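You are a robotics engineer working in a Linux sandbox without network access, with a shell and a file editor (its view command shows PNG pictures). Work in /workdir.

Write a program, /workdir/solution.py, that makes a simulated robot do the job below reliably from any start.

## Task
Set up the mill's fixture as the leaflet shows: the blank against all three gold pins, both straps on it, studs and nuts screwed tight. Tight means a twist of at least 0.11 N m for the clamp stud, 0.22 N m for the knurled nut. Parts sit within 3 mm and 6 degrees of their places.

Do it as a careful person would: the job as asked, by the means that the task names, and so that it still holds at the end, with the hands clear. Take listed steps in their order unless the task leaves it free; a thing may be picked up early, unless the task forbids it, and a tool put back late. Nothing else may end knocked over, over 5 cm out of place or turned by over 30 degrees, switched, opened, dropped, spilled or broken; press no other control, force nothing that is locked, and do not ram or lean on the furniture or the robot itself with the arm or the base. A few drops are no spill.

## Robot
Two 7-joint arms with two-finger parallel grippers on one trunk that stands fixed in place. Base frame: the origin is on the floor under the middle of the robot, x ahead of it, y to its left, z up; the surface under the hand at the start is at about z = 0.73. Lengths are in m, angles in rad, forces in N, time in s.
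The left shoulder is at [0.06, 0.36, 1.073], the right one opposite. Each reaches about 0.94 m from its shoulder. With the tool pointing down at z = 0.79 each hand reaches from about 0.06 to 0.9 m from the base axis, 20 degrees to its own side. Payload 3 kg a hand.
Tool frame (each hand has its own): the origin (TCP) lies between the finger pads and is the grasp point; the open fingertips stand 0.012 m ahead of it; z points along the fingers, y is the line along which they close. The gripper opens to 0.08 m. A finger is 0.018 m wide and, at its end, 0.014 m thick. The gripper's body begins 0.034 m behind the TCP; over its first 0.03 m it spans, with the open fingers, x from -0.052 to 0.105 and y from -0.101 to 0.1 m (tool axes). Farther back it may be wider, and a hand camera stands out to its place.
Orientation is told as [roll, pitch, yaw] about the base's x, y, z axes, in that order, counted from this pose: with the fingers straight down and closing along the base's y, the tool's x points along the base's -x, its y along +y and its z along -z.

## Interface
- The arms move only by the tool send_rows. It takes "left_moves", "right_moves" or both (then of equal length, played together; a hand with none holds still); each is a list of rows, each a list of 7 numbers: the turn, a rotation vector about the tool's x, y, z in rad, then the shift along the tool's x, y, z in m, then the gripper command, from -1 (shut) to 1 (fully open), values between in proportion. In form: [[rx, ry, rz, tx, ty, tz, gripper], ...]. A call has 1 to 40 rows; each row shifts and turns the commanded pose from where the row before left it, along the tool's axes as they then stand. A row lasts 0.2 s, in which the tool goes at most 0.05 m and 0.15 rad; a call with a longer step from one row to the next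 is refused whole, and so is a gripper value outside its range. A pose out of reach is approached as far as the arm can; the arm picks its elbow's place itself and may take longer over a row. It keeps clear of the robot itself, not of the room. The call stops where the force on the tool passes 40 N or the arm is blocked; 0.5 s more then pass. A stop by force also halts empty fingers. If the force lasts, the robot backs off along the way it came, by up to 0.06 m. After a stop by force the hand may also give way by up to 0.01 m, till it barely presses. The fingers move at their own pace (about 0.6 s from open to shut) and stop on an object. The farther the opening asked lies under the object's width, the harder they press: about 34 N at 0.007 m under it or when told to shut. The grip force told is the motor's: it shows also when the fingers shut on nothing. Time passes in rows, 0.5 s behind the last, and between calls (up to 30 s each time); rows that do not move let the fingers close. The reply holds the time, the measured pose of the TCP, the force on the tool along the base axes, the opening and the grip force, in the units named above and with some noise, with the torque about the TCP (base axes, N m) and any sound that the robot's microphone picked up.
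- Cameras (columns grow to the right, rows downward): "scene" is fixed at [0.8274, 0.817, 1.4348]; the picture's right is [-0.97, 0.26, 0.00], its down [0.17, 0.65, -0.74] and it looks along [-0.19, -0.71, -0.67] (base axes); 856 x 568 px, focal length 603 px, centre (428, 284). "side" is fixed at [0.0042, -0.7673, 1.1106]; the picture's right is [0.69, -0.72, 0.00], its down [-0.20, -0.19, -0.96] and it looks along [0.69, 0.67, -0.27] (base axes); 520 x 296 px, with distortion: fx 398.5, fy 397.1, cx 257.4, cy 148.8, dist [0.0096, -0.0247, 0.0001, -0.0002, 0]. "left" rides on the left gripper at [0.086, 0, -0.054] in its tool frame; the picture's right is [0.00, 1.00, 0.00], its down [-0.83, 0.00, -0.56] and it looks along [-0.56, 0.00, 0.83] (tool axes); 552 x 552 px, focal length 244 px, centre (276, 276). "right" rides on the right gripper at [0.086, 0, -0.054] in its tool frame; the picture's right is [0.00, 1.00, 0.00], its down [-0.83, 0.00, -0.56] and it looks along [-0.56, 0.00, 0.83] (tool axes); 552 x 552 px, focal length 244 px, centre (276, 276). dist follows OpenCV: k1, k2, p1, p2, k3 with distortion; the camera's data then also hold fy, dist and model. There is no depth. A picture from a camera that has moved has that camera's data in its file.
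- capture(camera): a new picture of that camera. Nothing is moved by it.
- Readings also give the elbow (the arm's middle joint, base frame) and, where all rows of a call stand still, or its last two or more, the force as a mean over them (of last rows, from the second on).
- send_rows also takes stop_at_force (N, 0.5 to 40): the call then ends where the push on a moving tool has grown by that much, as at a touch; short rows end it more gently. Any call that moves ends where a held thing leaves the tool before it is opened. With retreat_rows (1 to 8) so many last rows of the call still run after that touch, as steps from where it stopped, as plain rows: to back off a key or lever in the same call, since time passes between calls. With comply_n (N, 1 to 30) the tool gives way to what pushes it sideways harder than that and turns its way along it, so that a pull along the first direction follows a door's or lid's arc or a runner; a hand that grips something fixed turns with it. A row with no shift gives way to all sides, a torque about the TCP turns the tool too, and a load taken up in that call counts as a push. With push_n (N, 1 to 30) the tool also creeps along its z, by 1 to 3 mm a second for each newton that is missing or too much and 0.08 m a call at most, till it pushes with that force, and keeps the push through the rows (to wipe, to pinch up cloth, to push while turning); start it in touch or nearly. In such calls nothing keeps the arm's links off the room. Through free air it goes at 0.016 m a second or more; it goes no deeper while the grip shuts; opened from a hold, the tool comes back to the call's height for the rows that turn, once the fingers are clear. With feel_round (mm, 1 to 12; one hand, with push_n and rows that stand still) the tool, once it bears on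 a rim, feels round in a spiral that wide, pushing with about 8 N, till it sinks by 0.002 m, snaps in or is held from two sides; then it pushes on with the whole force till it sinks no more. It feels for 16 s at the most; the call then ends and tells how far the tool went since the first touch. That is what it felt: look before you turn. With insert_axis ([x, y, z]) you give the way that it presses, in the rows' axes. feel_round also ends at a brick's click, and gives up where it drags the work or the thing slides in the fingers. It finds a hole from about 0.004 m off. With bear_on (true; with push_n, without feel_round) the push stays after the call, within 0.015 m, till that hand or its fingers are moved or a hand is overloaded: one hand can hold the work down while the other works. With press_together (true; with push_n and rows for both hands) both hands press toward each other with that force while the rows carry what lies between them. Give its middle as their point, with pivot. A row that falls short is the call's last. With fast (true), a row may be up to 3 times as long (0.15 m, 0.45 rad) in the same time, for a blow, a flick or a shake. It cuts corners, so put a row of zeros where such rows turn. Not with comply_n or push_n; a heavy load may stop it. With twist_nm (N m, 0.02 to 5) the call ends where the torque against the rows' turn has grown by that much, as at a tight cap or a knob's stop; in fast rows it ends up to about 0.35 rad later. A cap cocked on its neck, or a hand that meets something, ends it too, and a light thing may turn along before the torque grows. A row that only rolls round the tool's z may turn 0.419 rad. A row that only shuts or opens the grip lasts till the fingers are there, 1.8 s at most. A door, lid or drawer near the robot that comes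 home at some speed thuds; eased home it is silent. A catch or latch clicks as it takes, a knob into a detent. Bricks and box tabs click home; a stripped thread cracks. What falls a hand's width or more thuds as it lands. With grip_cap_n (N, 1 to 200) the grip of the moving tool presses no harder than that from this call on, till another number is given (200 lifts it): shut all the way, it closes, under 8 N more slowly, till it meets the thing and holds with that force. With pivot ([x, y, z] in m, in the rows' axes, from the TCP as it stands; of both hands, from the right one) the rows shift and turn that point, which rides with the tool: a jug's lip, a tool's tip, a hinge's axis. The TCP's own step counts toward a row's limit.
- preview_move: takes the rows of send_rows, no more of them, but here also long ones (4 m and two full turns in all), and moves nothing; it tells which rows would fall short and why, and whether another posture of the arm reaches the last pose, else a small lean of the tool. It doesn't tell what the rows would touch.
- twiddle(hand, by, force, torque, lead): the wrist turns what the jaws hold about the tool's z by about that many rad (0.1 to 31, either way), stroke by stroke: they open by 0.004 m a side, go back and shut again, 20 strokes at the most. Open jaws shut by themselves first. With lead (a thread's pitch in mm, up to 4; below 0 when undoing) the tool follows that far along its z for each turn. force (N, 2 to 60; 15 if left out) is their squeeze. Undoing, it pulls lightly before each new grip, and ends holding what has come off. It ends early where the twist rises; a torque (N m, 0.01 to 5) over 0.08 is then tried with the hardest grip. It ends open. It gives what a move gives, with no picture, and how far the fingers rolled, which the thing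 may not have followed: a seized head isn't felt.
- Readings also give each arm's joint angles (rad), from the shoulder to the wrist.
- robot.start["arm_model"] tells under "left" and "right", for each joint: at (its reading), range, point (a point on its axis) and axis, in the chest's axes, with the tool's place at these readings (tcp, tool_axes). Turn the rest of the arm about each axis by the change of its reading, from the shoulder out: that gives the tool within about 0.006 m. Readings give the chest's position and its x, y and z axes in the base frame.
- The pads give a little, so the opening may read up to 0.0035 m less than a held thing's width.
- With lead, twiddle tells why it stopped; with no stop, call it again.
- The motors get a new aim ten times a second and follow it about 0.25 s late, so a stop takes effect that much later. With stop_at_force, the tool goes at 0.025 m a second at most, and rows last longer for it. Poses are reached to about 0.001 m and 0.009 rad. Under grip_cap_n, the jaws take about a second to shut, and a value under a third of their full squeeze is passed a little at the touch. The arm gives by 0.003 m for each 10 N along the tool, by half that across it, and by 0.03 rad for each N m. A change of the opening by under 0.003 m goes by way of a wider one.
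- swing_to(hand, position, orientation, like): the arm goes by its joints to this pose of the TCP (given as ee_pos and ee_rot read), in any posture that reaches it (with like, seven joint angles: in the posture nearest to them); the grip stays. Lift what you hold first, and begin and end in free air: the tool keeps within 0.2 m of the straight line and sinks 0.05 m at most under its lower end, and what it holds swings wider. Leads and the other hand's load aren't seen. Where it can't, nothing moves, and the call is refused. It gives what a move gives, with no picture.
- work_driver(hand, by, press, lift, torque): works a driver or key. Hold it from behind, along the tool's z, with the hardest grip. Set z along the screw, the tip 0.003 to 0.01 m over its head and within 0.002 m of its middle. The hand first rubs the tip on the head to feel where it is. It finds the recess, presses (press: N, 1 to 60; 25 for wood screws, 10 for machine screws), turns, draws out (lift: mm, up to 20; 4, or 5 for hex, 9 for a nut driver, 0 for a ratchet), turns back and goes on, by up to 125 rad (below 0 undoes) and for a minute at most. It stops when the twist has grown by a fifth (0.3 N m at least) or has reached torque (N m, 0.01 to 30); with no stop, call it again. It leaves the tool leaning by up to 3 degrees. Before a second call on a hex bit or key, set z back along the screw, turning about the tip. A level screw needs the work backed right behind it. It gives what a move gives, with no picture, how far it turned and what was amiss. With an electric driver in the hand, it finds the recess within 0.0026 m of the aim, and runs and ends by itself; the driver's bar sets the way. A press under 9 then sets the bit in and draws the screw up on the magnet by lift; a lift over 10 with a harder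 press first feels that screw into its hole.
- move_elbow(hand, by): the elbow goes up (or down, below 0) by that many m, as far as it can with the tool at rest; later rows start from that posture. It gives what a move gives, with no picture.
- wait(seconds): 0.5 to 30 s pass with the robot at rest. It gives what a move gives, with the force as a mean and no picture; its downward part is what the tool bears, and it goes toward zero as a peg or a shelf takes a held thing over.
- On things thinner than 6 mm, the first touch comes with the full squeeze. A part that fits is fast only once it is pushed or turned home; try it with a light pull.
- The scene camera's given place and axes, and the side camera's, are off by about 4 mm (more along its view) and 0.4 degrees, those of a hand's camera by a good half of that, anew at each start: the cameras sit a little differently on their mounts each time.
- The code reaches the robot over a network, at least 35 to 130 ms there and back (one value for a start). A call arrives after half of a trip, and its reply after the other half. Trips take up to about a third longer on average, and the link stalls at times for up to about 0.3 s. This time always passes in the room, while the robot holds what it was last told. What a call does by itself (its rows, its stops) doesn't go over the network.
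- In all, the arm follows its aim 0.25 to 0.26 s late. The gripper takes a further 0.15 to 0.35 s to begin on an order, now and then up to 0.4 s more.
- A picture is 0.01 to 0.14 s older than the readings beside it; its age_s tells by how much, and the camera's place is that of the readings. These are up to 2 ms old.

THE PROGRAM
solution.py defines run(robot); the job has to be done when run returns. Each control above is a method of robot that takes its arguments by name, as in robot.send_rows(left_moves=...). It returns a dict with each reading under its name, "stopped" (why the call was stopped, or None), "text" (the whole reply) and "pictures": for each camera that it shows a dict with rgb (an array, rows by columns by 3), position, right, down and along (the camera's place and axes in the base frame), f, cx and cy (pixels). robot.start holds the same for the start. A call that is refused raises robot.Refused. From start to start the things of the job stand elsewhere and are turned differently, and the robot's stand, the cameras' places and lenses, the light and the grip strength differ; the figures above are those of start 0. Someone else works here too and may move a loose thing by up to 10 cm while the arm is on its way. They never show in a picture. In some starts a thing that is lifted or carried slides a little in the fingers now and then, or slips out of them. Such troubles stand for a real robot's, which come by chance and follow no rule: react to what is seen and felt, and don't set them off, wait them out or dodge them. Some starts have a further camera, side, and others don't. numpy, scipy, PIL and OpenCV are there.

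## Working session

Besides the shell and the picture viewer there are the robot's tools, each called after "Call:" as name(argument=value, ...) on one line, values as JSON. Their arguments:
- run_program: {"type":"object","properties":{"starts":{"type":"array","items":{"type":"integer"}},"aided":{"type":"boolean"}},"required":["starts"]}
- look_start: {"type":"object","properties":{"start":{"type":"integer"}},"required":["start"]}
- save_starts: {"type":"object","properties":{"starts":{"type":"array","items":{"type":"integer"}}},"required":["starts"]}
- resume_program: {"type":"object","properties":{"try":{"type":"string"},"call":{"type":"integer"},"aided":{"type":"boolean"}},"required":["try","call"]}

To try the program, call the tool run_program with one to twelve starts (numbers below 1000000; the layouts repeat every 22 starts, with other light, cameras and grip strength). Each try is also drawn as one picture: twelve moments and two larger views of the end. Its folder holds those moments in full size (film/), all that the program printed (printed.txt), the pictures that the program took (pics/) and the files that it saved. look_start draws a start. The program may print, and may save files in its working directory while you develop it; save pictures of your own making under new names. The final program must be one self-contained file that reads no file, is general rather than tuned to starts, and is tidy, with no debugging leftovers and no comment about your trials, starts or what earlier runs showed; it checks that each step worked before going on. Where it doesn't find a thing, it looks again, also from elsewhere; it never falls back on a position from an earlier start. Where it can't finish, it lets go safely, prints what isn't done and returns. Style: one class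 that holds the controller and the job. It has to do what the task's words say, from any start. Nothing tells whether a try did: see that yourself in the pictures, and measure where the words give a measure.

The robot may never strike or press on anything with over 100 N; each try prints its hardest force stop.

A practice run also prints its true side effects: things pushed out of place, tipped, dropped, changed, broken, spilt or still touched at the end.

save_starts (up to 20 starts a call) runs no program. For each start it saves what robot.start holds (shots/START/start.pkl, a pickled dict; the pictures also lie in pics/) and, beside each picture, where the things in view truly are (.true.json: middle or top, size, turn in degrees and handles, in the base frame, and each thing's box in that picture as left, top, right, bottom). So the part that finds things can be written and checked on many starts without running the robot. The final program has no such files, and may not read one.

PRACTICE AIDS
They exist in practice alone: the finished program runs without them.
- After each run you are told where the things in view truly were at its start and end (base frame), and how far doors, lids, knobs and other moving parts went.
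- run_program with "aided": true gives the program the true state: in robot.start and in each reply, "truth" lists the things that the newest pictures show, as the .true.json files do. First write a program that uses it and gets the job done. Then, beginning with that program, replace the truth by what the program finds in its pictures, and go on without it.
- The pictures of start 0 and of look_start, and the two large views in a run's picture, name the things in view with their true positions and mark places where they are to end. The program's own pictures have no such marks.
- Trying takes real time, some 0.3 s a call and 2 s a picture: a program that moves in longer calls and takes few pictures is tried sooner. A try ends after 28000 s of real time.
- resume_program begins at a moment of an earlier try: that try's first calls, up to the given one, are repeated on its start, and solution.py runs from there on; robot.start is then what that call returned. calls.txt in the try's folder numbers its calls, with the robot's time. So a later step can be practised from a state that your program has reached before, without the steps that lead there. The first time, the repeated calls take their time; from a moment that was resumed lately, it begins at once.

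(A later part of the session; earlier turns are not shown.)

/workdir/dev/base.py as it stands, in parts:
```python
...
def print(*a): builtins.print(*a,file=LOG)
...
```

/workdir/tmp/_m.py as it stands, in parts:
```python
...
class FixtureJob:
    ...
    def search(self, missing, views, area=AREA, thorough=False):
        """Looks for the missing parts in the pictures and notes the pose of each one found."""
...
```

Call:
run_program(starts=[4,5,8,10,11,12,13,14,15,16,17,19])

```text
start 4: the program ran to its end; ended at 1470 s after 681 calls; force stops 0; side effects: none; picture: runs/022_start4/film.png
truly, at the start (base frame, m): rest button middle [0.532, 0.15, 0.743], turned -163.0 degrees; locating pin middle [0.572, 0.404, 0.752], turned 32.0 degrees; rest button middle [0.709, 0.165, 0.743], turned -144.0 degrees; locating pin middle [0.63, 0.304, 0.76], turned -90.0 degrees; rest button middle [0.511, 0.057, 0.743], turned 20.0 degrees; locating pin middle [0.63, 0.256, 0.76], turned -90.0 degrees; datum ball middle [0.756, 0.359, 0.739], turned -90.0 degrees; setting block middle [0.747, -0.558, 0.746], turned 76.0 degrees; flat blank middle [0.58, -0.204, 0.744], turned 1.0 degrees; heel post middle [0.555, 0.025, 0.757], turned 168.0 degrees; toe strap middle [0.592, -0.316, 0.737], turned -11.0 degrees; thick washer middle [0.73, -0.243, 0.752], turned -90.0 degrees; heel post middle [0.632, 0.162, 0.757], turned -55.0 degrees; toe strap middle [0.566, -0.412, 0.737], turned -4.0 degrees; thick washer middle [0.73, -0.288, 0.752], turned -92.0 degrees; clamp stud middle [0.682, 0.352, 0.782], turned -90.0 degrees
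truly, at the end (base frame, m): rest button middle [0.651, 0.028, 0.791], turned -69.0 degrees; locating pin middle [0.699, -0.05, 0.8], turned -2.0 degrees; locating pin middle [0.699, 0.01, 0.8], turned -62.0 degrees; rest button middle [0.665, -0.068, 0.791], turned -65.0 degrees; locating pin middle [0.681, 0.049, 0.8], turned -93.0 degrees; datum ball middle [0.613, 0.055, 0.803], turned -80.0 degrees; setting block middle [0.613, -0.092, 0.796], turned -90.0 degrees; flat blank middle [0.666, -0.018, 0.818], turned 89.0 degrees; heel post middle [0.665, 0.107, 0.805], turned -131.0 degrees; toe strap middle [0.665, -0.114, 0.839], turned -90.0 degrees; thick washer middle [0.665, 0.073, 0.848], turned -78.0 degrees; heel post middle [0.665, -0.147, 0.805], turned -64.0 degrees; toe strap middle [0.665, 0.071, 0.839], turned 90.0 degrees; thick washer middle [0.665, -0.113, 0.848], turned -81.0 degrees; clamp stud middle [0.665, 0.073, 0.822], turned 26.0 degrees; knurled nut middle [0.665, -0.113, 0.861], turned 4.0 degrees
The fixture is set up.

start 5: the program ran to its end; ended at 1262 s after 594 calls; force stops 0; side effects: none; picture: runs/022_start5/film.png
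truly, at the start (base frame, m): rest button middle [0.715, 0.282, 0.743], turned 55.0 degrees; locating pin middle [0.58, 0.402, 0.76], turned -90.0 degrees; rest button middle [0.442, 0.181, 0.743], turned 116.0 degrees; locating pin middle [0.58, 0.354, 0.76], turned -90.0 degrees; rest button middle [0.426, -0.01, 0.743], turned 71.0 degrees; locating pin middle [0.516, 0.16, 0.752], turned 87.0 degrees; datum ball middle [0.732, 0.086, 0.755], turned 1.0 degrees; setting block middle [0.733, -0.183, 0.747], turned -174.0 degrees; flat blank middle [0.519, -0.179, 0.744], turned -138.0 degrees; heel post middle [0.497, 0.203, 0.757], turned 153.0 degrees; toe strap middle [0.465, -0.295, 0.737], turned -157.0 degrees; thick washer middle [0.68, -0.193, 0.752], turned -90.0 degrees; heel post middle [0.425, 0.091, 0.757], turned 69.0 degrees; toe strap middle [0.499, -0.469, 0.737], turned 101.0 degrees; thick washer middle [0.679, -0.261, 0.744], turned -92.0 degrees; clamp stud middle [0.632, 0.402, 0.782], turned -90.0 degrees
truly, at the end (base frame, m): rest button middle [0.615, -0.018, 0.791], turned -33.0 degrees; locating pin middle [0.649, 0.06, 0.8], turned -61.0 degrees; rest button middle [0.601, 0.078, 0.791], turned -60.0 degrees; locating pin middle [0.649, 0.0, 0.801], turned -154.0 degrees; rest button middle [0.629, 0.078, 0.791], turned 118.0 degrees; locating pin middle [0.631, 0.099, 0.8], turned 11.0 degrees; datum ball middle [0.563, 0.106, 0.803], turned 144.0 degrees; setting block middle [0.563, -0.042, 0.796], turned 91.0 degrees; flat blank middle [0.616, 0.031, 0.818], turned 90.0 degrees; heel post middle [0.615, -0.096, 0.805], turned 126.0 degrees; toe strap middle [0.615, 0.122, 0.839], turned 90.0 degrees; heel post middle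 [0.615, 0.157, 0.805], turned 45.0 degrees; toe strap middle [0.616, -0.062, 0.839], turned -90.0 degrees; thick washer middle [0.615, -0.063, 0.848], turned -65.0 degrees; clamp stud middle [0.615, -0.063, 0.822], turned 9.0 degrees; knurled nut middle [0.615, -0.063, 0.861], turned -29.0 degrees
The fixture is set up.

start 8: the program ran to its end; ended at 1328 s after 631 calls; force stops 0; side effects: none; picture: runs/022_start8/film.png
truly, at the start (base frame, m): rest button middle [0.582, 0.427, 0.743], turned 135.0 degrees; locating pin middle [0.58, 0.482, 0.752], turned 164.0 degrees; rest button middle [0.572, 0.221, 0.743], turned 74.0 degrees; locating pin middle [0.68, 0.404, 0.76], turned -90.0 degrees; rest button middle [0.575, 0.038, 0.743], turned -126.0 degrees; locating pin middle [0.68, 0.356, 0.76], turned -90.0 degrees; datum ball middle [0.837, 0.419, 0.755], turned -42.0 degrees; setting block middle [0.849, -0.289, 0.741], turned 30.0 degrees; flat blank middle [0.61, -0.077, 0.744], turned 67.0 degrees; heel post middle [0.584, 0.153, 0.757], turned 78.0 degrees; toe strap middle [0.568, -0.225, 0.737], turned 154.0 degrees; thick washer middle [0.78, -0.143, 0.752], turned -90.0 degrees; heel post middle [0.514, 0.135, 0.757], turned -53.0 degrees; toe strap middle [0.633, -0.33, 0.737], turned 1.0 degrees; thick washer middle [0.78, -0.189, 0.752], turned -90.0 degrees; clamp stud middle [0.732, 0.452, 0.782], turned -90.0 degrees
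truly, at the end (base frame, m): rest button middle [0.701, 0.128, 0.791], turned 69.0 degrees; locating pin middle [0.749, 0.05, 0.8], turned 72.0 degrees; rest button middle [0.729, 0.128, 0.791], turned 93.0 degrees; locating pin middle [0.731, 0.15, 0.8], turned -117.0 degrees; rest button middle [0.715, 0.032, 0.791], turned -56.0 degrees; locating pin middle [0.749, 0.11, 0.8], turned -62.0 degrees; datum ball middle [0.663, 0.155, 0.803], turned -43.0 degrees; setting block middle [0.663, 0.008, 0.796], turned 90.0 degrees; flat blank middle [0.715, 0.082, 0.818], turned 90.0 degrees; heel post middle [0.715, -0.047, 0.805], turned 45.0 degrees; toe strap middle [0.715, 0.174, 0.839], turned 90.0 degrees; thick washer middle [0.715, 0.173, 0.848], turned -135.0 degrees; heel post middle [0.715, 0.207, 0.805], turned 91.0 degrees; toe strap middle [0.716, -0.014, 0.839], turned -90.0 degrees; thick washer middle [0.715, -0.013, 0.848], turned -65.0 degrees; clamp stud middle [0.715, 0.173, 0.822], turned 33.0 degrees
The fixture is set up.

start 10: the program ran to its end; ended at 1197 s after 551 calls; force stops 0; side effects: none; picture: runs/022_start10/film.png
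truly, at the start (base frame, m): rest button middle [0.578, 0.406, 0.751], turned 25.0 degrees; locating pin middle [0.536, 0.544, 0.752], turned 4.0 degrees; rest button middle [0.486, 0.245, 0.743], turned -163.0 degrees; locating pin middle [0.63, 0.454, 0.76], turned -90.0 degrees; rest button middle [0.761, 0.483, 0.743], turned -135.0 degrees; locating pin middle [0.63, 0.406, 0.76], turned -90.0 degrees; datum ball middle [0.796, 0.093, 0.755], turned 61.0 degrees; setting block middle [0.635, -0.278, 0.746], turned 177.0 degrees; flat blank middle [0.639, -0.065, 0.744], turned 76.0 degrees; heel post middle [0.866, 0.547, 0.757], turned -27.0 degrees; toe strap middle [0.515, -0.175, 0.737], turned -13.0 degrees; thick washer middle [0.73, -0.094, 0.752], turned -93.0 degrees; heel post middle [0.779, 0.149, 0.757], turned 31.0 degrees; toe strap middle [0.659, -0.354, 0.737], turned 33.0 degrees; thick washer middle [0.73, -0.139, 0.752], turned -90.0 degrees; clamp stud middle [0.682, 0.502, 0.782], turned -90.0 degrees
truly, at the end (base frame, m): rest button middle [0.679, 0.178, 0.791], turned 19.0 degrees; locating pin middle [0.699, 0.1, 0.8], turned -79.0 degrees; rest button middle [0.651, 0.178, 0.791], turned 98.0 degrees; locating pin middle [0.681, 0.199, 0.8], turned -107.0 degrees; rest button middle [0.665, 0.082, 0.791], turned -10.0 degrees; locating pin middle [0.699, 0.16, 0.8], turned -74.0 degrees; datum ball middle [0.613, 0.205, 0.803], turned -157.0 degrees; setting block middle [0.613, 0.058, 0.796], turned -90.0 degrees; flat blank middle [0.666, 0.131, 0.818], turned 90.0 degrees; heel post middle [0.665, 0.003, 0.805], turned 27.0 degrees; toe strap middle [0.664, 0.223, 0.839], turned 90.0 degrees; heel post middle [0.665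, 0.257, 0.805], turned 114.0 degrees; toe strap middle [0.665, 0.038, 0.839], turned -90.0 degrees; thick washer middle [0.665, 0.037, 0.848], turned -51.0 degrees; clamp stud middle [0.665, 0.037, 0.822], turned 12.0 degrees; knurled nut middle [0.665, 0.223, 0.861], turned 147.0 degrees
The fixture is set up.

start 11: the program ran to its end; ended at 1418 s after 657 calls; force stops 0; side effects: none; picture: runs/022_start11/film.png
truly, at the start (base frame, m): rest button middle [0.713, 0.417, 0.743], turned -84.0 degrees; locating pin middle [0.599, 0.41, 0.752], turned -143.0 degrees; rest button middle [0.532, 0.394, 0.743], turned -26.0 degrees; locating pin middle [0.58, 0.304, 0.76], turned -90.0 degrees; rest button middle [0.672, 0.262, 0.743], turned -125.0 degrees; locating pin middle [0.58, 0.256, 0.76], turned -90.0 degrees; datum ball middle [0.507, 0.048, 0.755], turned -162.0 degrees; setting block middle [0.773, -0.182, 0.746], turned 166.0 degrees; flat blank middle [0.566, -0.232, 0.744], turned -176.0 degrees; heel post middle [0.529, 0.107, 0.757], turned -125.0 degrees; toe strap middle [0.46, -0.339, 0.737], turned -10.0 degrees; thick washer middle [0.679, -0.243, 0.752], turned -91.0 degrees; heel post middle [0.481, 0.247, 0.757], turned 159.0 degrees; toe strap middle [0.459, -0.445, 0.737], turned 65.0 degrees; thick washer middle [0.68, -0.321, 0.744], turned -93.0 degrees; clamp stud middle [0.632, 0.352, 0.782], turned -90.0 degrees
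truly, at the end (base frame, m): rest button middle [0.629, 0.028, 0.791], turned 155.0 degrees; locating pin middle [0.631, 0.049, 0.8], turned 179.0 degrees; rest button middle [0.615, -0.068, 0.791], turned 14.0 degrees; locating pin middle [0.649, -0.05, 0.8], turned -150.0 degrees; rest button middle [0.601, 0.028, 0.791], turned 158.0 degrees; locating pin middle [0.649, 0.01, 0.8], turned -55.0 degrees; datum ball middle [0.563, 0.055, 0.803], turned -119.0 degrees; setting block middle [0.563, -0.092, 0.796], turned 90.0 degrees; flat blank middle [0.616, -0.018, 0.818], turned -90.0 degrees; heel post middle [0.615, 0.107, 0.805], turned 141.0 degrees; toe strap middle [0.615, -0.112, 0.839], turned -90.0 degrees; thick washer middle [0.615, 0.073, 0.848], turned -82.0 degrees; heel post middle [0.615, -0.146, 0.805], turned 125.0 degrees; toe strap middle [0.614, 0.073, 0.839], turned 90.0 degrees; thick washer middle [0.615, -0.113, 0.848], turned -57.0 degrees; clamp stud middle [0.615, 0.073, 0.822], turned 41.0 degrees
The fixture is set up.

start 12: the program crashed; ended at 464 s after 202 calls; force stops 0; side effects: fx button0 is still touched; picture: runs/022_start12/film.png
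truly, at the start (base frame, m): rest button middle [0.676, 0.441, 0.743], turned -146.0 degrees; locating pin middle [0.619, 0.472, 0.752], turned 107.0 degrees; rest button middle [0.518, 0.278, 0.743], turned -119.0 degrees; locating pin middle [0.68, 0.354, 0.76], turned -90.0 degrees; rest button middle [0.578, 0.145, 0.743], turned -90.0 degrees; locating pin middle [0.68, 0.306, 0.76], turned -90.0 degrees; datum ball middle [0.547, 0.068, 0.755], turned 81.0 degrees; setting block middle [0.881, -0.496, 0.746], turned -91.0 degrees; flat blank middle [0.605, -0.195, 0.744], turned 99.0 degrees; heel post middle [0.517, 0.371, 0.757], turned 17.0 degrees; toe strap middle [0.686, -0.333, 0.737], turned 38.0 degrees; thick washer middle [0.78, -0.193, 0.752], turned -90.0 degrees; heel post middle [0.557, 0.426, 0.74], turned 90.0 degrees; toe strap middle [0.656, -0.468, 0.737], turned -42.0 degrees; thick washer middle [0.78, -0.239, 0.752], turned -90.0 degrees; clamp stud middle [0.732, 0.402, 0.782], turned -90.0 degrees
truly, at the end (base frame, m): rest button middle [0.456, 0.526, 1.067], turned -90.0 degrees; locating pin middle [0.619, 0.472, 0.752], turned 107.0 degrees; rest button middle [0.518, 0.278, 0.743], turned -119.0 degrees; locating pin middle [0.68, 0.354, 0.76], turned -90.0 degrees; rest button middle [0.578, 0.145, 0.743], turned -90.0 degrees; locating pin middle [0.68, 0.306, 0.76], turned -90.0 degrees; datum ball middle [0.547, 0.068, 0.755], turned 81.0 degrees; setting block middle [0.881, -0.496, 0.746], turned -91.0 degrees; flat blank middle [0.605, -0.195, 0.744], turned 99.0 degrees; heel post middle [0.517, 0.371, 0.757], turned 17.0 degrees; toe strap middle [0.686, -0.333, 0.737], turned 38.0 degrees; thick washer middle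 [0.78, -0.193, 0.752], turned -90.0 degrees; heel post middle [0.557, 0.426, 0.74], turned 90.0 degrees; toe strap middle [0.656, -0.468, 0.737], turned -42.0 degrees; thick washer middle [0.78, -0.239, 0.752], turned -90.0 degrees; clamp stud middle [0.715, 0.123, 0.822], turned 48.0 degrees
Not finished: row 1 steps farther than a row can; nothing moved. Still loose: blank, strap, strap, block, nut, nut, post, post, pin, pin, pin, button, button, button, ball, washer, washer.
Traceback (most recent call last):
  File "solution.py", line 1652, in run
    job.work()
    ~~~~~~~~^^
  File "solution.py", line 1645, in work
    self.park(self.active)
    ~~~~~~~~~^^^^^^^^^^^^^
  File "solution.py", line 1161, in park
    arrived = any(self.travel(hand, frame(place, DOWN_POSE)) for _ in range(2))
  File "solution.py", line 1161, in <genexpr>
    arrived = any(self.travel(hand, frame(place, DOWN_POSE)) for _ in range(2))
                  ~~~~~~~~~~~^^^^^^^^^^^^^^^^^^^^^^^^^^^^^^^
  File "solution.py", line 1146, in travel
    stopped = self.send(hand, [*self.line(hand, start, way[0], 0.03), *way, way[-1],
  File "solution.py", line 1091, in send
    reply = self.robot.send_rows(**{f"{hand}_moves": np.round(rows, 6).tolist()}, **options)
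  File "/workdir/dev/dbg.py", line 14, in g
    _S['n']+=1; r=f(**kw)
                  ~^^^^^^
Refused: row 1 steps farther than a row can; nothing moved

start 13: the program ran to its end; ended at 1406 s after 650 calls; force stops 0; side effects: none; picture: runs/022_start13/film.png
truly, at the start (base frame, m): rest button middle [0.8, 0.288, 0.743], turned 6.0 degrees; locating pin middle [0.68, 0.402, 0.76], turned -90.0 degrees; rest button middle [0.659, 0.455, 0.743], turned 101.0 degrees; locating pin middle [0.68, 0.354, 0.76], turned -90.0 degrees; rest button middle [0.571, 0.218, 0.743], turned -54.0 degrees; locating pin middle [0.676, 0.215, 0.752], turned 109.0 degrees; datum ball middle [0.811, 0.137, 0.755], turned 105.0 degrees; setting block middle [0.853, -0.205, 0.741], turned -128.0 degrees; flat blank middle [0.573, -0.159, 0.744], turned 16.0 degrees; heel post middle [0.576, 0.122, 0.757], turned 35.0 degrees; toe strap middle [0.6, -0.296, 0.737], turned 20.0 degrees; thick washer middle [0.78, -0.193, 0.752], turned -90.0 degrees; heel post middle [0.617, 0.464, 0.757], turned -112.0 degrees; toe strap middle [0.599, -0.433, 0.737], turned 160.0 degrees; thick washer middle [0.78, -0.239, 0.752], turned -90.0 degrees; clamp stud middle [0.732, 0.402, 0.782], turned -90.0 degrees
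truly, at the end (base frame, m): rest button middle [0.715, -0.018, 0.791], turned -2.0 degrees; locating pin middle [0.731, 0.099, 0.8], turned -109.0 degrees; rest button middle [0.701, 0.078, 0.791], turned 92.0 degrees; locating pin middle [0.749, 0.06, 0.8], turned -56.0 degrees; rest button middle [0.729, 0.078, 0.791], turned -74.0 degrees; locating pin middle [0.749, 0.0, 0.8], turned 61.0 degrees; datum ball middle [0.663, 0.105, 0.803], turned 175.0 degrees; setting block middle [0.666, -0.042, 0.806], turned 90.0 degrees; flat blank middle [0.717, 0.031, 0.818], turned 90.0 degrees; heel post middle [0.715, -0.097, 0.805], turned 15.0 degrees; toe strap middle [0.715, -0.064, 0.839], turned -90.0 degrees; thick washer middle [0.715, 0.123, 0.848], turned -97.0 degrees; heel post middle [0.715, 0.157, 0.805], turned -160.0 degrees; toe strap middle [0.715, 0.121, 0.839], turned 90.0 degrees; thick washer middle [0.715, -0.063, 0.848], turned -61.0 degrees; clamp stud middle [0.715, 0.123, 0.822], turned 28.0 degrees
The fixture is set up.

start 14: the program ran to its end; ended at 1465 s after 680 calls; force stops 0; side effects: none; picture: runs/022_start14/film.png
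truly, at the start (base frame, m): rest button middle [0.624, 0.526, 0.743], turned 73.0 degrees; locating pin middle [0.679, 0.569, 0.752], turned -93.0 degrees; rest button middle [0.726, 0.394, 0.743], turned -62.0 degrees; locating pin middle [0.63, 0.404, 0.76], turned -90.0 degrees; rest button middle [0.863, 0.315, 0.743], turned 123.0 degrees; locating pin middle [0.63, 0.356, 0.76], turned -90.0 degrees; datum ball middle [0.78, 0.04, 0.755], turned 81.0 degrees; setting block middle [0.786, -0.2, 0.747], turned -162.0 degrees; flat blank middle [0.597, -0.122, 0.744], turned 0.0 degrees; heel post middle [0.9, 0.365, 0.757], turned 59.0 degrees; toe strap middle [0.592, -0.259, 0.737], turned -5.0 degrees; thick washer middle [0.73, -0.143, 0.752], turned -90.0 degrees; heel post middle [0.59, 0.256, 0.757], turned -44.0 degrees; toe strap middle [0.569, -0.387, 0.737], turned 63.0 degrees; thick washer middle [0.732, -0.217, 0.744], turned -91.0 degrees; clamp stud middle [0.682, 0.452, 0.782], turned -90.0 degrees
truly, at the end (base frame, m): rest button middle [0.679, 0.128, 0.791], turned 74.0 degrees; locating pin middle [0.681, 0.149, 0.8], turned -139.0 degrees; rest button middle [0.651, 0.128, 0.791], turned -128.0 degrees; locating pin middle [0.699, 0.11, 0.8], turned -80.0 degrees; rest button middle [0.665, 0.032, 0.791], turned 5.0 degrees; locating pin middle [0.699, 0.05, 0.8], turned -150.0 degrees; datum ball middle [0.613, 0.155, 0.803], turned 133.0 degrees; setting block middle [0.613, 0.008, 0.796], turned -90.0 degrees; flat blank middle [0.666, 0.082, 0.818], turned 90.0 degrees; heel post middle [0.665, 0.207, 0.805], turned -25.0 degrees; toe strap middle [0.665, -0.014, 0.839], turned -90.0 degrees; thick washer middle [0.665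, 0.173, 0.848], turned -78.0 degrees; heel post middle [0.665, -0.047, 0.805], turned -70.0 degrees; toe strap middle [0.665, 0.172, 0.839], turned 90.0 degrees; thick washer middle [0.665, -0.013, 0.848], turned -85.0 degrees; clamp stud middle [0.665, -0.013, 0.822], turned 24.0 degrees
The fixture is set up.

start 15: the program ran to its end; ended at 1119 s after 522 calls; force stops 0; side effects: none; picture: runs/022_start15/film.png
truly, at the start (base frame, m): rest button middle [0.559, 0.163, 0.743], turned -19.0 degrees; locating pin middle [0.68, 0.542, 0.752], turned 44.0 degrees; rest button middle [0.684, 0.246, 0.743], turned 49.0 degrees; locating pin middle [0.63, 0.404, 0.76], turned -90.0 degrees; rest button middle [0.783, 0.436, 0.743], turned 15.0 degrees; locating pin middle [0.63, 0.356, 0.76], turned -90.0 degrees; datum ball middle [0.492, 0.217, 0.755], turned 71.0 degrees; setting block middle [0.792, -0.158, 0.746], turned -42.0 degrees; flat blank middle [0.583, -0.131, 0.744], turned 48.0 degrees; heel post middle [0.525, 0.405, 0.757], turned -126.0 degrees; toe strap middle [0.632, -0.298, 0.737], turned -12.0 degrees; thick washer middle [0.73, -0.143, 0.752], turned -90.0 degrees; heel post middle [0.581, 0.239, 0.74], turned -179.0 degrees; toe strap middle [0.507, -0.302, 0.737], turned 26.0 degrees; thick washer middle [0.732, -0.213, 0.744], turned -87.0 degrees; clamp stud middle [0.682, 0.452, 0.782], turned -90.0 degrees
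truly, at the end (base frame, m): rest button middle [0.665, 0.032, 0.791], turned 62.0 degrees; locating pin middle [0.681, 0.149, 0.8], turned 101.0 degrees; locating pin middle [0.699, 0.11, 0.8], turned -72.0 degrees; rest button middle [0.679, 0.128, 0.791], turned 9.0 degrees; locating pin middle [0.699, 0.05, 0.8], turned -153.0 degrees; datum ball middle [0.613, 0.155, 0.803], turned 5.0 degrees; setting block middle [0.613, 0.008, 0.796], turned 90.0 degrees; flat blank middle [0.666, 0.081, 0.818], turned 90.0 degrees; heel post middle [0.665, -0.047, 0.805], turned 146.0 degrees; toe strap middle [0.632, -0.298, 0.737], turned -12.0 degrees; thick washer middle [0.73, -0.143, 0.752], turned -90.0 degrees; heel post middle [0.665, 0.207, 0.805], turned -125.0 degrees; toe strap middle [0.507, -0.302, 0.737], turned 26.0 degrees; thick washer middle [0.732, -0.213, 0.744], turned -87.0 degrees; clamp stud middle [0.665, 0.173, 0.822], turned 37.0 degrees; knurled nut middle [0.738, -0.267, 0.752], turned -116.0 degrees
Not finished: row 1 steps farther than a row can; nothing moved. Still loose: strap, strap, nut, nut, washer, washer.

start 16: the program ran to its end; ended at 1260 s after 577 calls; force stops 0; side effects: none; picture: runs/022_start16/film.png
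truly, at the start (base frame, m): rest button middle [0.563, 0.397, 0.743], turned 66.0 degrees; locating pin middle [0.616, 0.401, 0.752], turned 158.0 degrees; rest button middle [0.434, 0.14, 0.743], turned 81.0 degrees; locating pin middle [0.58, 0.304, 0.76], turned -90.0 degrees; rest button middle [0.432, 0.031, 0.743], turned -149.0 degrees; locating pin middle [0.58, 0.256, 0.76], turned -90.0 degrees; datum ball middle [0.51, 0.1, 0.755], turned -104.0 degrees; setting block middle [0.807, -0.495, 0.746], turned 62.0 degrees; flat blank middle [0.488, -0.227, 0.744], turned -32.0 degrees; heel post middle [0.694, 0.197, 0.757], turned -91.0 degrees; toe strap middle [0.525, -0.34, 0.737], turned 2.0 degrees; thick washer middle [0.68, -0.243, 0.752], turned -90.0 degrees; heel post middle [0.707, 0.362, 0.74], turned 91.0 degrees; toe strap middle [0.488, -0.501, 0.737], turned 134.0 degrees; thick washer middle [0.68, -0.289, 0.752], turned -90.0 degrees; clamp stud middle [0.632, 0.352, 0.782], turned -90.0 degrees
truly, at the end (base frame, m): rest button middle [0.629, 0.028, 0.791], turned 69.0 degrees; locating pin middle [0.649, -0.05, 0.8], turned 79.0 degrees; rest button middle [0.601, 0.028, 0.791], turned 9.0 degrees; locating pin middle [0.649, 0.01, 0.8], turned -56.0 degrees; rest button middle [0.615, -0.068, 0.791], turned -131.0 degrees; locating pin middle [0.631, 0.049, 0.8], turned -78.0 degrees; datum ball middle [0.563, 0.055, 0.803], turned 54.0 degrees; setting block middle [0.563, -0.092, 0.796], turned -90.0 degrees; flat blank middle [0.617, -0.019, 0.818], turned 90.0 degrees; heel post middle [0.615, -0.147, 0.805], turned -109.0 degrees; toe strap middle [0.615, 0.072, 0.839], turned 90.0 degrees; thick washer middle [0.615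, -0.113, 0.848], turned -92.0 degrees; heel post middle [0.615, 0.107, 0.805], turned -42.0 degrees; toe strap middle [0.614, -0.113, 0.839], turned -90.0 degrees; thick washer middle [0.614, 0.073, 0.848], turned -55.0 degrees; clamp stud middle [0.615, 0.073, 0.822], turned 24.0 degrees
The fixture is set up.

start 17: the program ran to its end; ended at 1220 s after 568 calls; force stops 0; side effects: none; picture: runs/022_start17/film.png
truly, at the start (base frame, m): rest button middle [0.679, 0.394, 0.743], turned -43.0 degrees; locating pin middle [0.58, 0.502, 0.76], turned -90.0 degrees; rest button middle [0.488, 0.56, 0.739], turned -160.0 degrees; locating pin middle [0.58, 0.454, 0.76], turned -90.0 degrees; rest button middle [0.749, 0.461, 0.743], turned -94.0 degrees; locating pin middle [0.556, 0.312, 0.752], turned -136.0 degrees; datum ball middle [0.478, 0.393, 0.755], turned 0.0 degrees; setting block middle [0.786, -0.173, 0.746], turned -145.0 degrees; flat blank middle [0.566, -0.077, 0.744], turned 120.0 degrees; heel post middle [0.504, 0.177, 0.757], turned 117.0 degrees; toe strap middle [0.46, -0.116, 0.737], turned -109.0 degrees; thick washer middle [0.68, -0.093, 0.752], turned -90.0 degrees; heel post middle [0.452, 0.157, 0.757], turned -87.0 degrees; toe strap middle [0.535, -0.303, 0.737], turned -76.0 degrees; thick washer middle [0.68, -0.139, 0.752], turned -90.0 degrees; clamp stud middle [0.632, 0.502, 0.782], turned -90.0 degrees
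truly, at the end (base frame, m): locating pin middle [0.631, 0.199, 0.8], turned -116.0 degrees; rest button middle [0.615, 0.082, 0.791], turned -24.0 degrees; locating pin middle [0.649, 0.16, 0.8], turned -63.0 degrees; rest button middle [0.601, 0.178, 0.791], turned 162.0 degrees; locating pin middle [0.649, 0.1, 0.8], turned 171.0 degrees; datum ball middle [0.563, 0.205, 0.803], turned -108.0 degrees; setting block middle [0.563, 0.058, 0.796], turned 90.0 degrees; flat blank middle [0.616, 0.132, 0.818], turned 90.0 degrees; heel post middle [0.615, 0.003, 0.805], turned 43.0 degrees; toe strap middle [0.615, 0.223, 0.839], turned 90.0 degrees; thick washer middle [0.615, 0.223, 0.848], turned -43.0 degrees; heel post middle [0.615, 0.257, 0.805], turned 15.0 degrees; toe strap middle [0.616, 0.037, 0.839], turned -90.0 degrees; thick washer middle [0.615, 0.037, 0.848], turned -53.0 degrees; clamp stud middle [0.615, 0.223, 0.822], turned 37.0 degrees; knurled nut middle [0.615, 0.223, 0.861], turned 84.0 degrees
The fixture is set up.

start 19: the program ran to its end; ended at 1180 s after 556 calls; force stops 0; side effects: none; picture: runs/022_start19/film.png
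truly, at the start (base frame, m): rest button middle [0.411, 0.525, 0.743], turned 53.0 degrees; locating pin middle [0.668, 0.517, 0.752], turned -88.0 degrees; rest button middle [0.682, 0.239, 0.743], turned 114.0 degrees; locating pin middle [0.49, 0.431, 0.752], turned 98.0 degrees; rest button middle [0.507, 0.174, 0.743], turned -179.0 degrees; locating pin middle [0.58, 0.356, 0.76], turned -90.0 degrees; datum ball middle [0.514, 0.5, 0.755], turned 43.0 degrees; setting block middle [0.538, -0.379, 0.746], turned -127.0 degrees; flat blank middle [0.476, -0.037, 0.744], turned -50.0 degrees; heel post middle [0.704, 0.397, 0.74], turned -90.0 degrees; toe strap middle [0.491, -0.202, 0.737], turned -45.0 degrees; thick washer middle [0.68, -0.143, 0.752], turned -90.0 degrees; heel post middle [0.632, 0.554, 0.757], turned 87.0 degrees; toe strap middle [0.473, -0.355, 0.737], turned 107.0 degrees; thick washer middle [0.68, -0.189, 0.752], turned -90.0 degrees; clamp stud middle [0.632, 0.452, 0.782], turned -90.0 degrees
truly, at the end (base frame, m): rest button middle [0.615, 0.032, 0.791], turned 64.0 degrees; locating pin middle [0.631, 0.149, 0.8], turned -118.0 degrees; locating pin middle [0.649, 0.05, 0.8], turned -59.0 degrees; rest button middle [0.601, 0.128, 0.791], turned -140.0 degrees; locating pin middle [0.649, 0.11, 0.8], turned -59.0 degrees; datum ball middle [0.563, 0.155, 0.803], turned 109.0 degrees; setting block middle [0.563, 0.008, 0.796], turned 90.0 degrees; flat blank middle [0.616, 0.081, 0.818], turned -90.0 degrees; heel post middle [0.615, -0.047, 0.805], turned 30.0 degrees; toe strap middle [0.614, 0.173, 0.839], turned 90.0 degrees; thick washer middle [0.615, -0.013, 0.848], turned -83.0 degrees; heel post middle [0.615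, 0.207, 0.805], turned 35.0 degrees; toe strap middle [0.616, -0.014, 0.839], turned -90.0 degrees; thick washer middle [0.615, 0.173, 0.848], turned -44.0 degrees; clamp stud middle [0.615, 0.173, 0.822], turned 42.0 degrees; knurled nut middle [0.615, 0.173, 0.861], turned -7.0 degrees
The fixture is set up.
```

```bash
cd /workdir; tail -12 runs/022_start12/log.txt | cut -c1-300; echo; tail -9 runs/022_start15/log.txt | cut -c1-300; echo; W=230 tmp/L 022_start13 "MOVE block" | head -40
```

```text
 188  430.4   556   29 MOVE button left final risk 4.64 grasp 1.62 18 [-9.31  0.   26.02] tilts [52.08 38.  ] from [672.22 342.   759.19] to [714.81 -18.09 778.41] shift [0. 0. 0.]
 189  436.8   559   29   travel left [677.42 316.5  823.49] z [858 843 833] err [ 0.58 -0.    0.31] [ 0.03  0.09 -0.03] [ 0.37  0.82 -0.1   1.58 -0.74  1.33 -0.63]
 190  436.8   561   30 hover button score 0.72 moved [ 0.31  0.35 -0.  ] 0.48
 192  440.0   563   30 down [-0.45  0.68  1.21] [-0.5, 0.6, 0.4]
 193  441.1   563   30 gripped 16.50 18 [-0.3, -0.4, -0.2] 30.90
 194  442.9   565   30 lifted 16.50 [0.4, -0.2, 0.1]
 196  450.9   573   30 TROUBLE row 1 steps farther than a row can; nothing moved
 196  450.9   574   30 SET DOWN button [539.    18.76 739.21]
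 197  452.0   575   30 elbow left [-0.59  1.13  1.33  1.77 -1.52  1.24 -3.64]
 198  453.2   576   30   travel left [525.87  -3.61 774.26] z [912 904 841 838 838 837 827 814 814 807 791] err [169.23 110.41 139.54] [  77.03  118.03 -224.96] [-0.6   1.15  1.35  1.77 -1.53  1.26 -3.64]
 199  454.1   577   30 elbow left [-0.6   1.15  1.35  1.77 -1.53  1.26 -3.64]
 200  455.0   578   30 elbow left [-0.6   1.15  1.35  1.77 -1.53  1.26 -3.64]

 513 1100.1  1387   59   travel left [ 400.    500.   1050.67] z [ 926  955  984 1012 1041] err [ 0.7   0.8  -1.57] [-0.5  0.2 -0.2] [ 0.   -0.57 -0.38  2.65 -0.23  1.04 -0.21]
 515 1107.9  1394   59 TROUBLE row 1 steps farther than a row can; nothing moved
 516 1109.1  1395   59 elbow right [ 1.59  0.86 -1.31  2.53  1.51  0.82  2.07]
 517 1110.8  1397   59   travel right [ 400.   -500.   1050.67] z [ 977  977  977  977  977  977  984 1009 1034] err [ 104.2   196.9  -211.07] [  24.29    9.49 -294.5 ] [ 1.65  0.99 -1.38  2.53  1.56  0.95  2.08]
 518 1111.8  1398   59 elbow right [ 1.65  1.   -1.38  2.53  1.56  0.95  2.08]
 519 1112.7  1399   59 elbow right [ 1.65  1.   -1.38  2.53  1.56  0.95  2.08]
 520 1113.5  1400   59   travel right [ 400.   -500.   1050.67] z [ 977  977  977  977  977  977  981 1004 1027 1051] err [ 104.3   196.3  -210.67] [  24.27    9.51 -294.31] [ 1.66  1.03 -1.39  2.53  1.58  0.99  2.08]
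 521 1114.5  1401   59 elbow right [ 1.64  0.96 -1.37  2.53  1.54  0.92  2.08]
 522 1118.7  1405   59 swung right [-0.39 -0.54  0.    2.66 -0.    1.02 -0.39]

278 590.7 MOVE block right relay risk 7.22 grasp 1.32 42 [ 0. 10.14 17.78] tilts [15. 15.] from [ 840.76 -195.2 741.68] to [568.5 165. 741.68] shift [0. 0. 0.]
280 602.1 hover block score 0.63 moved [-0.7 0.12 -0. ] 0.79
282 605.4 down [-0.5 0.39 0.57] [0.4, 0.8, 1.1]
283 607.0 gripped 41.90 42 [0.2, -1.2, 0.1] 37.20
284 608.8 lifted 41.90 [0.8, -0.2, -1.8]
286 615.2 held block edges 0.33 0.70 shift [-1.36 0.01 -0.61] turn 0.12 w 41.90
289 618.4 touch -0.67 [-0.1 0.1] [-0.2, 0.0, 0.1]
298 640.0 search block [0.62]
298 640.0 inspect block [552.5 165. 741.68] 0.04 -> 0.62 [551.15 164.46 741.68] tilt 90 strays []
298 640.0 MOVE block right relay risk 4.22 grasp 1.74 42 [ 0. 9.09 29.25] tilts [30. 60.] from [567.15 164.36 741.68] to [552.5 165. 730.68] shift [0. 0. 0.]
300 647.8 swung left [-0.4 -0.54 0.01 2.65 0.01 1.03 -0.4 ]
302 653.4 hover block score 0.83 moved [ 2.56 0.56 -0. ] 2.72
304 656.8 down [ 0.74 -0.5 0.22] [-0.4, 0.2, -0.4]
305 658.5 gripped 41.70 42 [-0.2, -0.6, -0.1] 37.80
306 660.4 lifted 41.70 [0.2, 0.2, -1.1]
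308 667.0 held block edges 0.78 0.83 shift [0.4 0.02 0.41] turn 0.49 w 41.70
311 670.3 touch -3.43 [0.61 0.78] [0.7, 1.3, 0.6]
313 674.4 MOVE block right final risk 0.19 grasp 0.16 42 [ 0. 0. 28.] tilts [0. 0.] from [552.5 165. 730.68] to [662.64 -42.23 780.68] shift [0. 0. 0.]
315 679.2 elbow right [ 0.61 0.88 0.26 1.45 -0.26 0.85 -1.67]
316 679.2 hover block score 0.77 moved [ 0.64 0.28 -0. ] 0.71
318 682.6 down [0.16 0.52 0.42] [-1.2, -0.4, -0.5]
319 684.3 gripped 41.60 42 [0.0, 0.4, 0.5] 37.10
320 686.1 lifted 41.60 [0.5, -0.2, -0.6]
321 686.1 .. send_rows {} | stopped in row 7 (right hand): the held thing left the tool; the commanded pose is now the measured one
321 688.1 LOST block
330 711.0 elbow left [-0.03 0.48 0.5 2.08 -0.36 0.67 -1.03]
331 711.0 search block []
331 711.0 inspect block [584.41 107.31 760.68] 0.04 -> 0 None strays []
337 724.6 search block [0.68]
337 724.6 inspect block [584.41 107.31 760.68] 0.16 -> 0.68 [518.58 98.76 739.62] tilt 0 strays []
343 737.9 search block [0.64]
343 737.9 inspect block [518.58 98.76 739.62] 0.04 -> 0.64 [518.55 98.84 739.09] tilt 0 strays []
343 737.9 MOVE block right final risk 0.19 grasp 0.16 42 [ 0. 0. 28.] tilts [0. 0.] from [518.55 98.84 723.09] to [662.64 -42.23 780.68] shift [0. 0. 0.]
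346 748.5 hover block score 0.35 moved [-1.21 1.48 0. ] 1.99
348 751.8 down [-0.53 0.08 0.21] [-0.6, 0.0, -1.0]
349 753.5 gripped 41.70 42 [0.7, -1.1, 0.0] 37.30
350 755.4 lifted 41.70 [0.8, 0.9, -1.5]
352 759.2 held block edges 0.22 0.35 shift [-1.01 0.01 -1.33] turn 0.13 w 41.70
355 763.0 touch 2.60 [1.05 0.64] [-0.3, -0.2, -0.2]
358 767.0 placed block 1 edges [ 0.65 0.57 -0.01] off [-0.01 -0.26 0.54] -0.00
```

```bash
cd /workdir; tail -22 runs/022_start15/log.txt | head -15 | cut -c1-260; echo; tail -32 runs/022_start12/log.txt | head -21 | cut -c1-260; grep -c -E "elbow|swung" runs/022*/log.txt; python - <<'E'
import re,glob
for f in sorted(glob.glob('/workdir/runs/02[12]*/log.txt')):
    for l in open(f):
        m=re.search(r'travel.*err \[(.*?)\] \[(.*?)\]',l)
        if m and (max(abs(float(x)) for x in m[1].split())>5 or max(abs(float(x)) for x in m[2].split())>3): print(f[14:25],re.sub(' +',' ',l)[:230],end='' if len(l)<200 else '\n')
E
```

```text
 497 1070.9  1345   57 creep [-0.45  0.3   0.  ] -0.03
 498 1071.8  1347   57 creep [-0.65 -0.6   0.  ] -0.03
 499 1072.6  1349   57 creep [-0.65 -0.6   0.  ] -0.03
 500 1073.4  1352   57 creep [-0.65 -0.6   0.  ] -0.03
 501 1074.2  1354   57 creep [ 0.75 -0.1   0.  ] -0.03
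 502 1075.1  1355   57 creep [ 0.75 -0.    0.  ] -0.03
 503 1075.9  1357   57 creep [0.35 0.4  0.  ] -0.03
 507 1086.7  1369   57   travel left [670.79  87.51 926.3 ] z [876 884 892 900 908 916 924] err [ 0.61 -1.31 -1.4 ] [0.13 0.15 0.37] [ 0.84  0.58 -0.48  1.71  0.32  0.94  1.1 ]
 509 1090.5  1373   57   travel left [672.85  78.29 926.3 ] z [926 926 926 926] err [ 0.75 -0.59 -0.5 ] [-0.47  0.66  0.17] [ 0.65  0.56 -0.26  1.68  0.18  0.93 -0.11]
 511 1094.3  1378   57   travel left [664.51  73.84 926.3 ] z [926 926 926 926] err [ 0.09 -0.34  0.1 ] [0.   0.   0.47] [ 0.49  0.52 -0.06  1.72  0.04  0.9  -1.31]
 512 1094.3  1381   58 placed blank 3 edges [0.67] off [ 0.41  0.23 -0.  ] 0.04
 512 1094.3  1381   58 gaps [-1.   -1.03 -0.84]
 512 1094.3  1382   59 MOVE strap right final risk 0.91 grasp 0.56 30 [-1.22  0.   16.89] tilts [10. 10.] from [ 506.06 -301.91  730.67] to [664.5  -12.55 832.67] shift [0. 0. 0.]
 513 1100.1  1387   59   travel left [ 400.    500.   1050.67] z [ 926  955  984 1012 1041] err [ 0.7   0.8  -1.57] [-0.5  0.2 -0.2] [ 0.   -0.57 -0.38  2.65 -0.23  1.04 -0.21]
 515 1107.9  1394   59 TROUBLE row 1 steps farther than a row can; nothing moved

 166  383.6   507   25 gripped 16.90 18 [0.6, 0.0, -0.5] 31.10
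 167  385.4   509   25 lifted 16.90 [0.2, 0.7, 0.1]
 168  385.4   513   25    .. send_rows {} | stopped in row 13 (left hand): the held thing left the tool; the commanded pose is now the measured one
 168  388.4   513   25   travel left [701.81  73.26 843.62] z [799 831 831 831 852 896 913 913] err [-15.41 211.14  -9.02] [  0.45   1.02 160.01] [ 0.2   0.58 -0.08  1.9   0.07  0.68  0.46]
 168  388.4   513   25 LOST button
 171  395.9   519   25   travel left [687.   294.05 863.84] z [888 876 864] err [-1.3   0.35 -0.64] [ 0.11 -0.26 -0.26] [ 0.31  0.53 -0.22  1.91  0.17  0.72  1.17]
 173  399.6   522   25   travel left [694.39 281.34 859.03] z [864 862 861 859] err [-0.09 -0.04  1.47] [0.25 0.37 0.24] [ 0.1   0.55  0.02  1.87 -0.02  0.73  0.02]
 175  403.4   526   25   travel left [684.11 270.81 859.03] z [860 859 859 859] err [-0.51  0.39  0.07] [-0.15 -0.33  0.24] [-0.11  0.54  0.26  1.91 -0.2   0.71 -1.15]
 176  403.4   527   25 search button []
 176  403.4   527   25 inspect button [682.33 282.83 760.41] 0.04 -> 0 None strays []
 177  409.2   531   26   travel left [668.64 249.93 958.11] z [859 874 889 904 918 933 948] err [-1.04  0.37  1.49] [-0.3  -0.2   0.64] [ 0.3   0.33 -0.13  1.93  0.06  0.88  1.32]
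 179  413.0   534   26   travel left [646.97 287.22 958.11] z [959 958 958 958] err [ 0.63 -0.52  0.59] [-0.32 -0.16 -0.26] [ 0.11  0.26  0.01  2.03  0.    0.85 -0.  ]
 181  416.7   538   26   travel left [677.09 318.08 958.11] z [958 958 958 958] err [-0.69 -0.08  1.69] [0.2  0.03 0.24] [-0.07  0.33  0.15  1.93 -0.07  0.89 -1.31]
 182  416.7   540   26 search button [0.55, 0.31]
 182  416.7   540   26 inspect button [682.33 282.83 760.41] 0.16 -> 0.55 [674.95 329.05 759.21] tilt 90 strays []
 183  423.0   545   26   travel left [678.78 340.58 857.83] z [959 943 928 913 898 883 868] err [0.82 0.12 2.07] [-0.22  0.28  0.03] [ 0.28  0.52 -0.26  1.95  0.2   0.7   1.15]
 185  426.7   549   27   travel left [687.08 328.44 857.83] z [858 858 858 858] err [0.52 0.36 0.57] [0.21 0.19 0.53] [ 0.07  0.53 -0.02  1.92  0.01  0.7  -0.  ]
 187  430.4   552   27   travel left [677.6  317.19 857.83] z [858 858 858 858] err [0.1  0.41 0.57] [ 0.04 -0.2  -0.07] [-0.15  0.51  0.22  1.95 -0.17  0.69 -1.17]
 188  430.4   553   27 search button [0.6]
 188  430.4   553   27 inspect button [674.95 329.05 759.21] 0.04 -> 0.60 [675.08 329.32 759.19] tilt 90 strays []
 188  430.4   556   29 MOVE button left final risk 4.64 grasp 1.62 18 [-9.31  0.   26.02] tilts [52.08 38.  ] from [672.22 342.   759.19] to [714.81 -18.09 778.41] shift [0. 0. 0.]
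runs/022_start10/log.txt:8
runs/022_start11/log.txt:7
runs/022_start12/log.txt:4
runs/022_start13/log.txt:7
runs/022_start14/log.txt:13
runs/022_start15/log.txt:16
runs/022_start16/log.txt:6
runs/022_start17/log.txt:7
runs/022_start19/log.txt:10
runs/022_start4/log.txt:13
runs/022_start5/log.txt:3
runs/022_start8/log.txt:11
021_start0/  225 497.9 557 27 travel left [ 400. 500. 1050.34] level 0.828 33 err [-5.8 -1.7 1.36] [ 0.1 -0.5 0. ] [-0.34 -0.56 -0.05 2.67 -0.03 1.03 -0.36]
021_start0/  325 728.0 790 40 travel left [788.95 473.57 831.59] level 0.827 17 err [ 1.95 -6.57 -1.49] [ 0.43 -0.25 -0.06] [-0.01 0.9 -0.18 1.35 0.17 0.91 -0.74]
021_start0/  339 751.4 813 42 travel left [ 400. 500. 1050.34] level 0.864 18 err [-4.3 -5.1 1.66] [-0.2 0.4 -0.2] [-0.09 -0.58 -0.28 2.66 -0.17 1.05 -0.24]
021_start18  259 550.3 602 41 travel left [647.56 110.16 844.2 ] level 0.901 19 err [-70.36 342.64 -3.2 ] [-0.26 0.15 -1.24] [ 0.08 0.35 -0.24 2.3 0.16 0.5 -0.83]
021_start18  320 676.7 725 44 travel left [615.05 -49.96 849.2 ] level 0.919 29 err [-81.55 252.26 69.8 ] [-6.52 -2.85 85.12] [ 0.1 0.13 0.23 2.32 -0.1 0.79 -0.32]
021_start21  6 13.5 8 0 travel left [550. 540. 980.] level 0.829 11 err [ 5.2 -0.9 0.2] [-0.2 0.1 0.04] [-0.33 0.14 0. 2.1 -0.07 1.09 -0.29]
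021_start6/  587 1227.5 1366 58 travel left [715.18 122.6 904.42] level 0.900 32 err [-124.58 -222.4 -3.32] [ -0. 0. -236.89] [ 0.8 0.66 -0.1 1.56 0.07 0.93 -0.23]
022_start11  221 490.3 609 28 travel left [ 446.74 -158.34 773.53] z [789 789 789 789 842 903 903 846 852 838 789] err [206.86 337.84 41.87] [ -0.07 -3.71 116.29] [ 0.19 0.59 0.11 1.95 -0.17 0.58 -1.04]

022_start11  570 1213.7 1662 53 travel right [615.17 73.54 907.59] z [788 809 834 834 860 904 904 884 896 902] err [ 78.13 -242.64 -47.79] [ 0.86 -0.24 -234.83] [-0.04 0.64 0.37 1.77 -0.31 0.79 -1.22]

022_start12  168 388.4 513 25 travel left [701.81 73.26 843.62] z [799 831 831 831 852 896 913 913] err [-15.41 211.14 -9.02] [ 0.45 1.02 160.01] [ 0.2 0.58 -0.08 1.9 0.07 0.68 0.46]
022_start12  198 453.2 576 30 travel left [525.87 -3.61 774.26] z [912 904 841 838 838 837 827 814 814 807 791] err [169.23 110.41 139.54] [ 77.03 118.03 -224.96] [-0.6 1.15 1.35 1.77 -1.53 1.26 -3.64]

022_start13  321 688.1 792 37 travel right [662.98 -41.92 844.84] z [799 799 836 839 845] err [-78.78 149.32 -42.34] [ 0.36 -0.27 -38.58] [ 0.49 0.85 0.28 1.54 -0.3 0.79 -1.86]
022_start13  430 904.4 1110 42 travel right [715.46 121.85 906.84] z [885 835 788 788 835 880 898 900 900 902 907] err [ -64.56 -313.25 -66.34] [-3.17 -0.82 68.95] [ 0.25 0.55 0. 1.92 0.18 0.74 -2.15]

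022_start14  293 629.8 719 37 travel left [664.66 210.75 850.83] z [808 807 807 835 858 908] err [41.64 28.85 16.27] [ 4.7 -0.31 24.09] [-0.1 0.59 0.25 1.83 0.25 0.7 -1.57]
022_start15  206 479.0 587 29 travel left [678.91 128.44 840.84] z [797 797 803 853 897 911] err [ 75.49 234.06 -44.54] [ 0.28 0.06 26.77] [ 0.01 0.81 -0.01 1.59 0.01 0.74 -0.44]
022_start15  276 612.0 714 32 travel left [682.09 146.99 858.14] z [814 814 814 814 814 878 928] err [ 0.11 258.31 -43.04] [ 0.03 -0.53 20.31] [ 0.02 0.63 -0.07 1.86 -0.17 0.74 -0.93]
022_start15  517 1110.8 1397 59 travel right [ 400. -500. 1050.67] z [ 977 977 977 977 977 977 984 1009 1034] err [ 104.2 196.9 -211.07] [ 24.29 9.49 -294.5 ] [ 1.65 0.99 -1.38 2.53 1.56 0.95 2.08]

022_start15  520 1113.5 1400 59 travel right [ 400. -500. 1050.67] z [ 977 977 977 977 977 977 981 1004 1027 1051] err [ 104.3 196.3 -210.67] [ 24.27 9.51 -294.31] [ 1.66 1.03 -1.39 2.53 1.58 0.99 2.08]

022_start4/  528 1101.6 1385 48 travel right [664.95 72.92 906.13] z [789 793 793 828 878 896 896 883 901 906] err [ 57.95 -254.32 -28.43] [ 0.2 -0.27 -204.33] [ 0.07 0.66 0.23 1.65 -0.19 0.85 -1.59]

022_start5/  2 5.9 2 0 travel left [550. 100. 980.] z [1080 1020] err [-5.1 0.2 -0.7] [ 0. -0.4 0.2] [0.24 0.21 0.23 2.02 0.05 1.09 0.45]
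022_start5/  451 930.9 1208 37 travel right [615.38 29.53 961.78] z [902 902 910 962] err [-5.08 -0.83 -0.58] [-0.26 0.12 0.19] [ 0.22 0.54 0.47 1.67 -0.28 1.01 -1.13]
```

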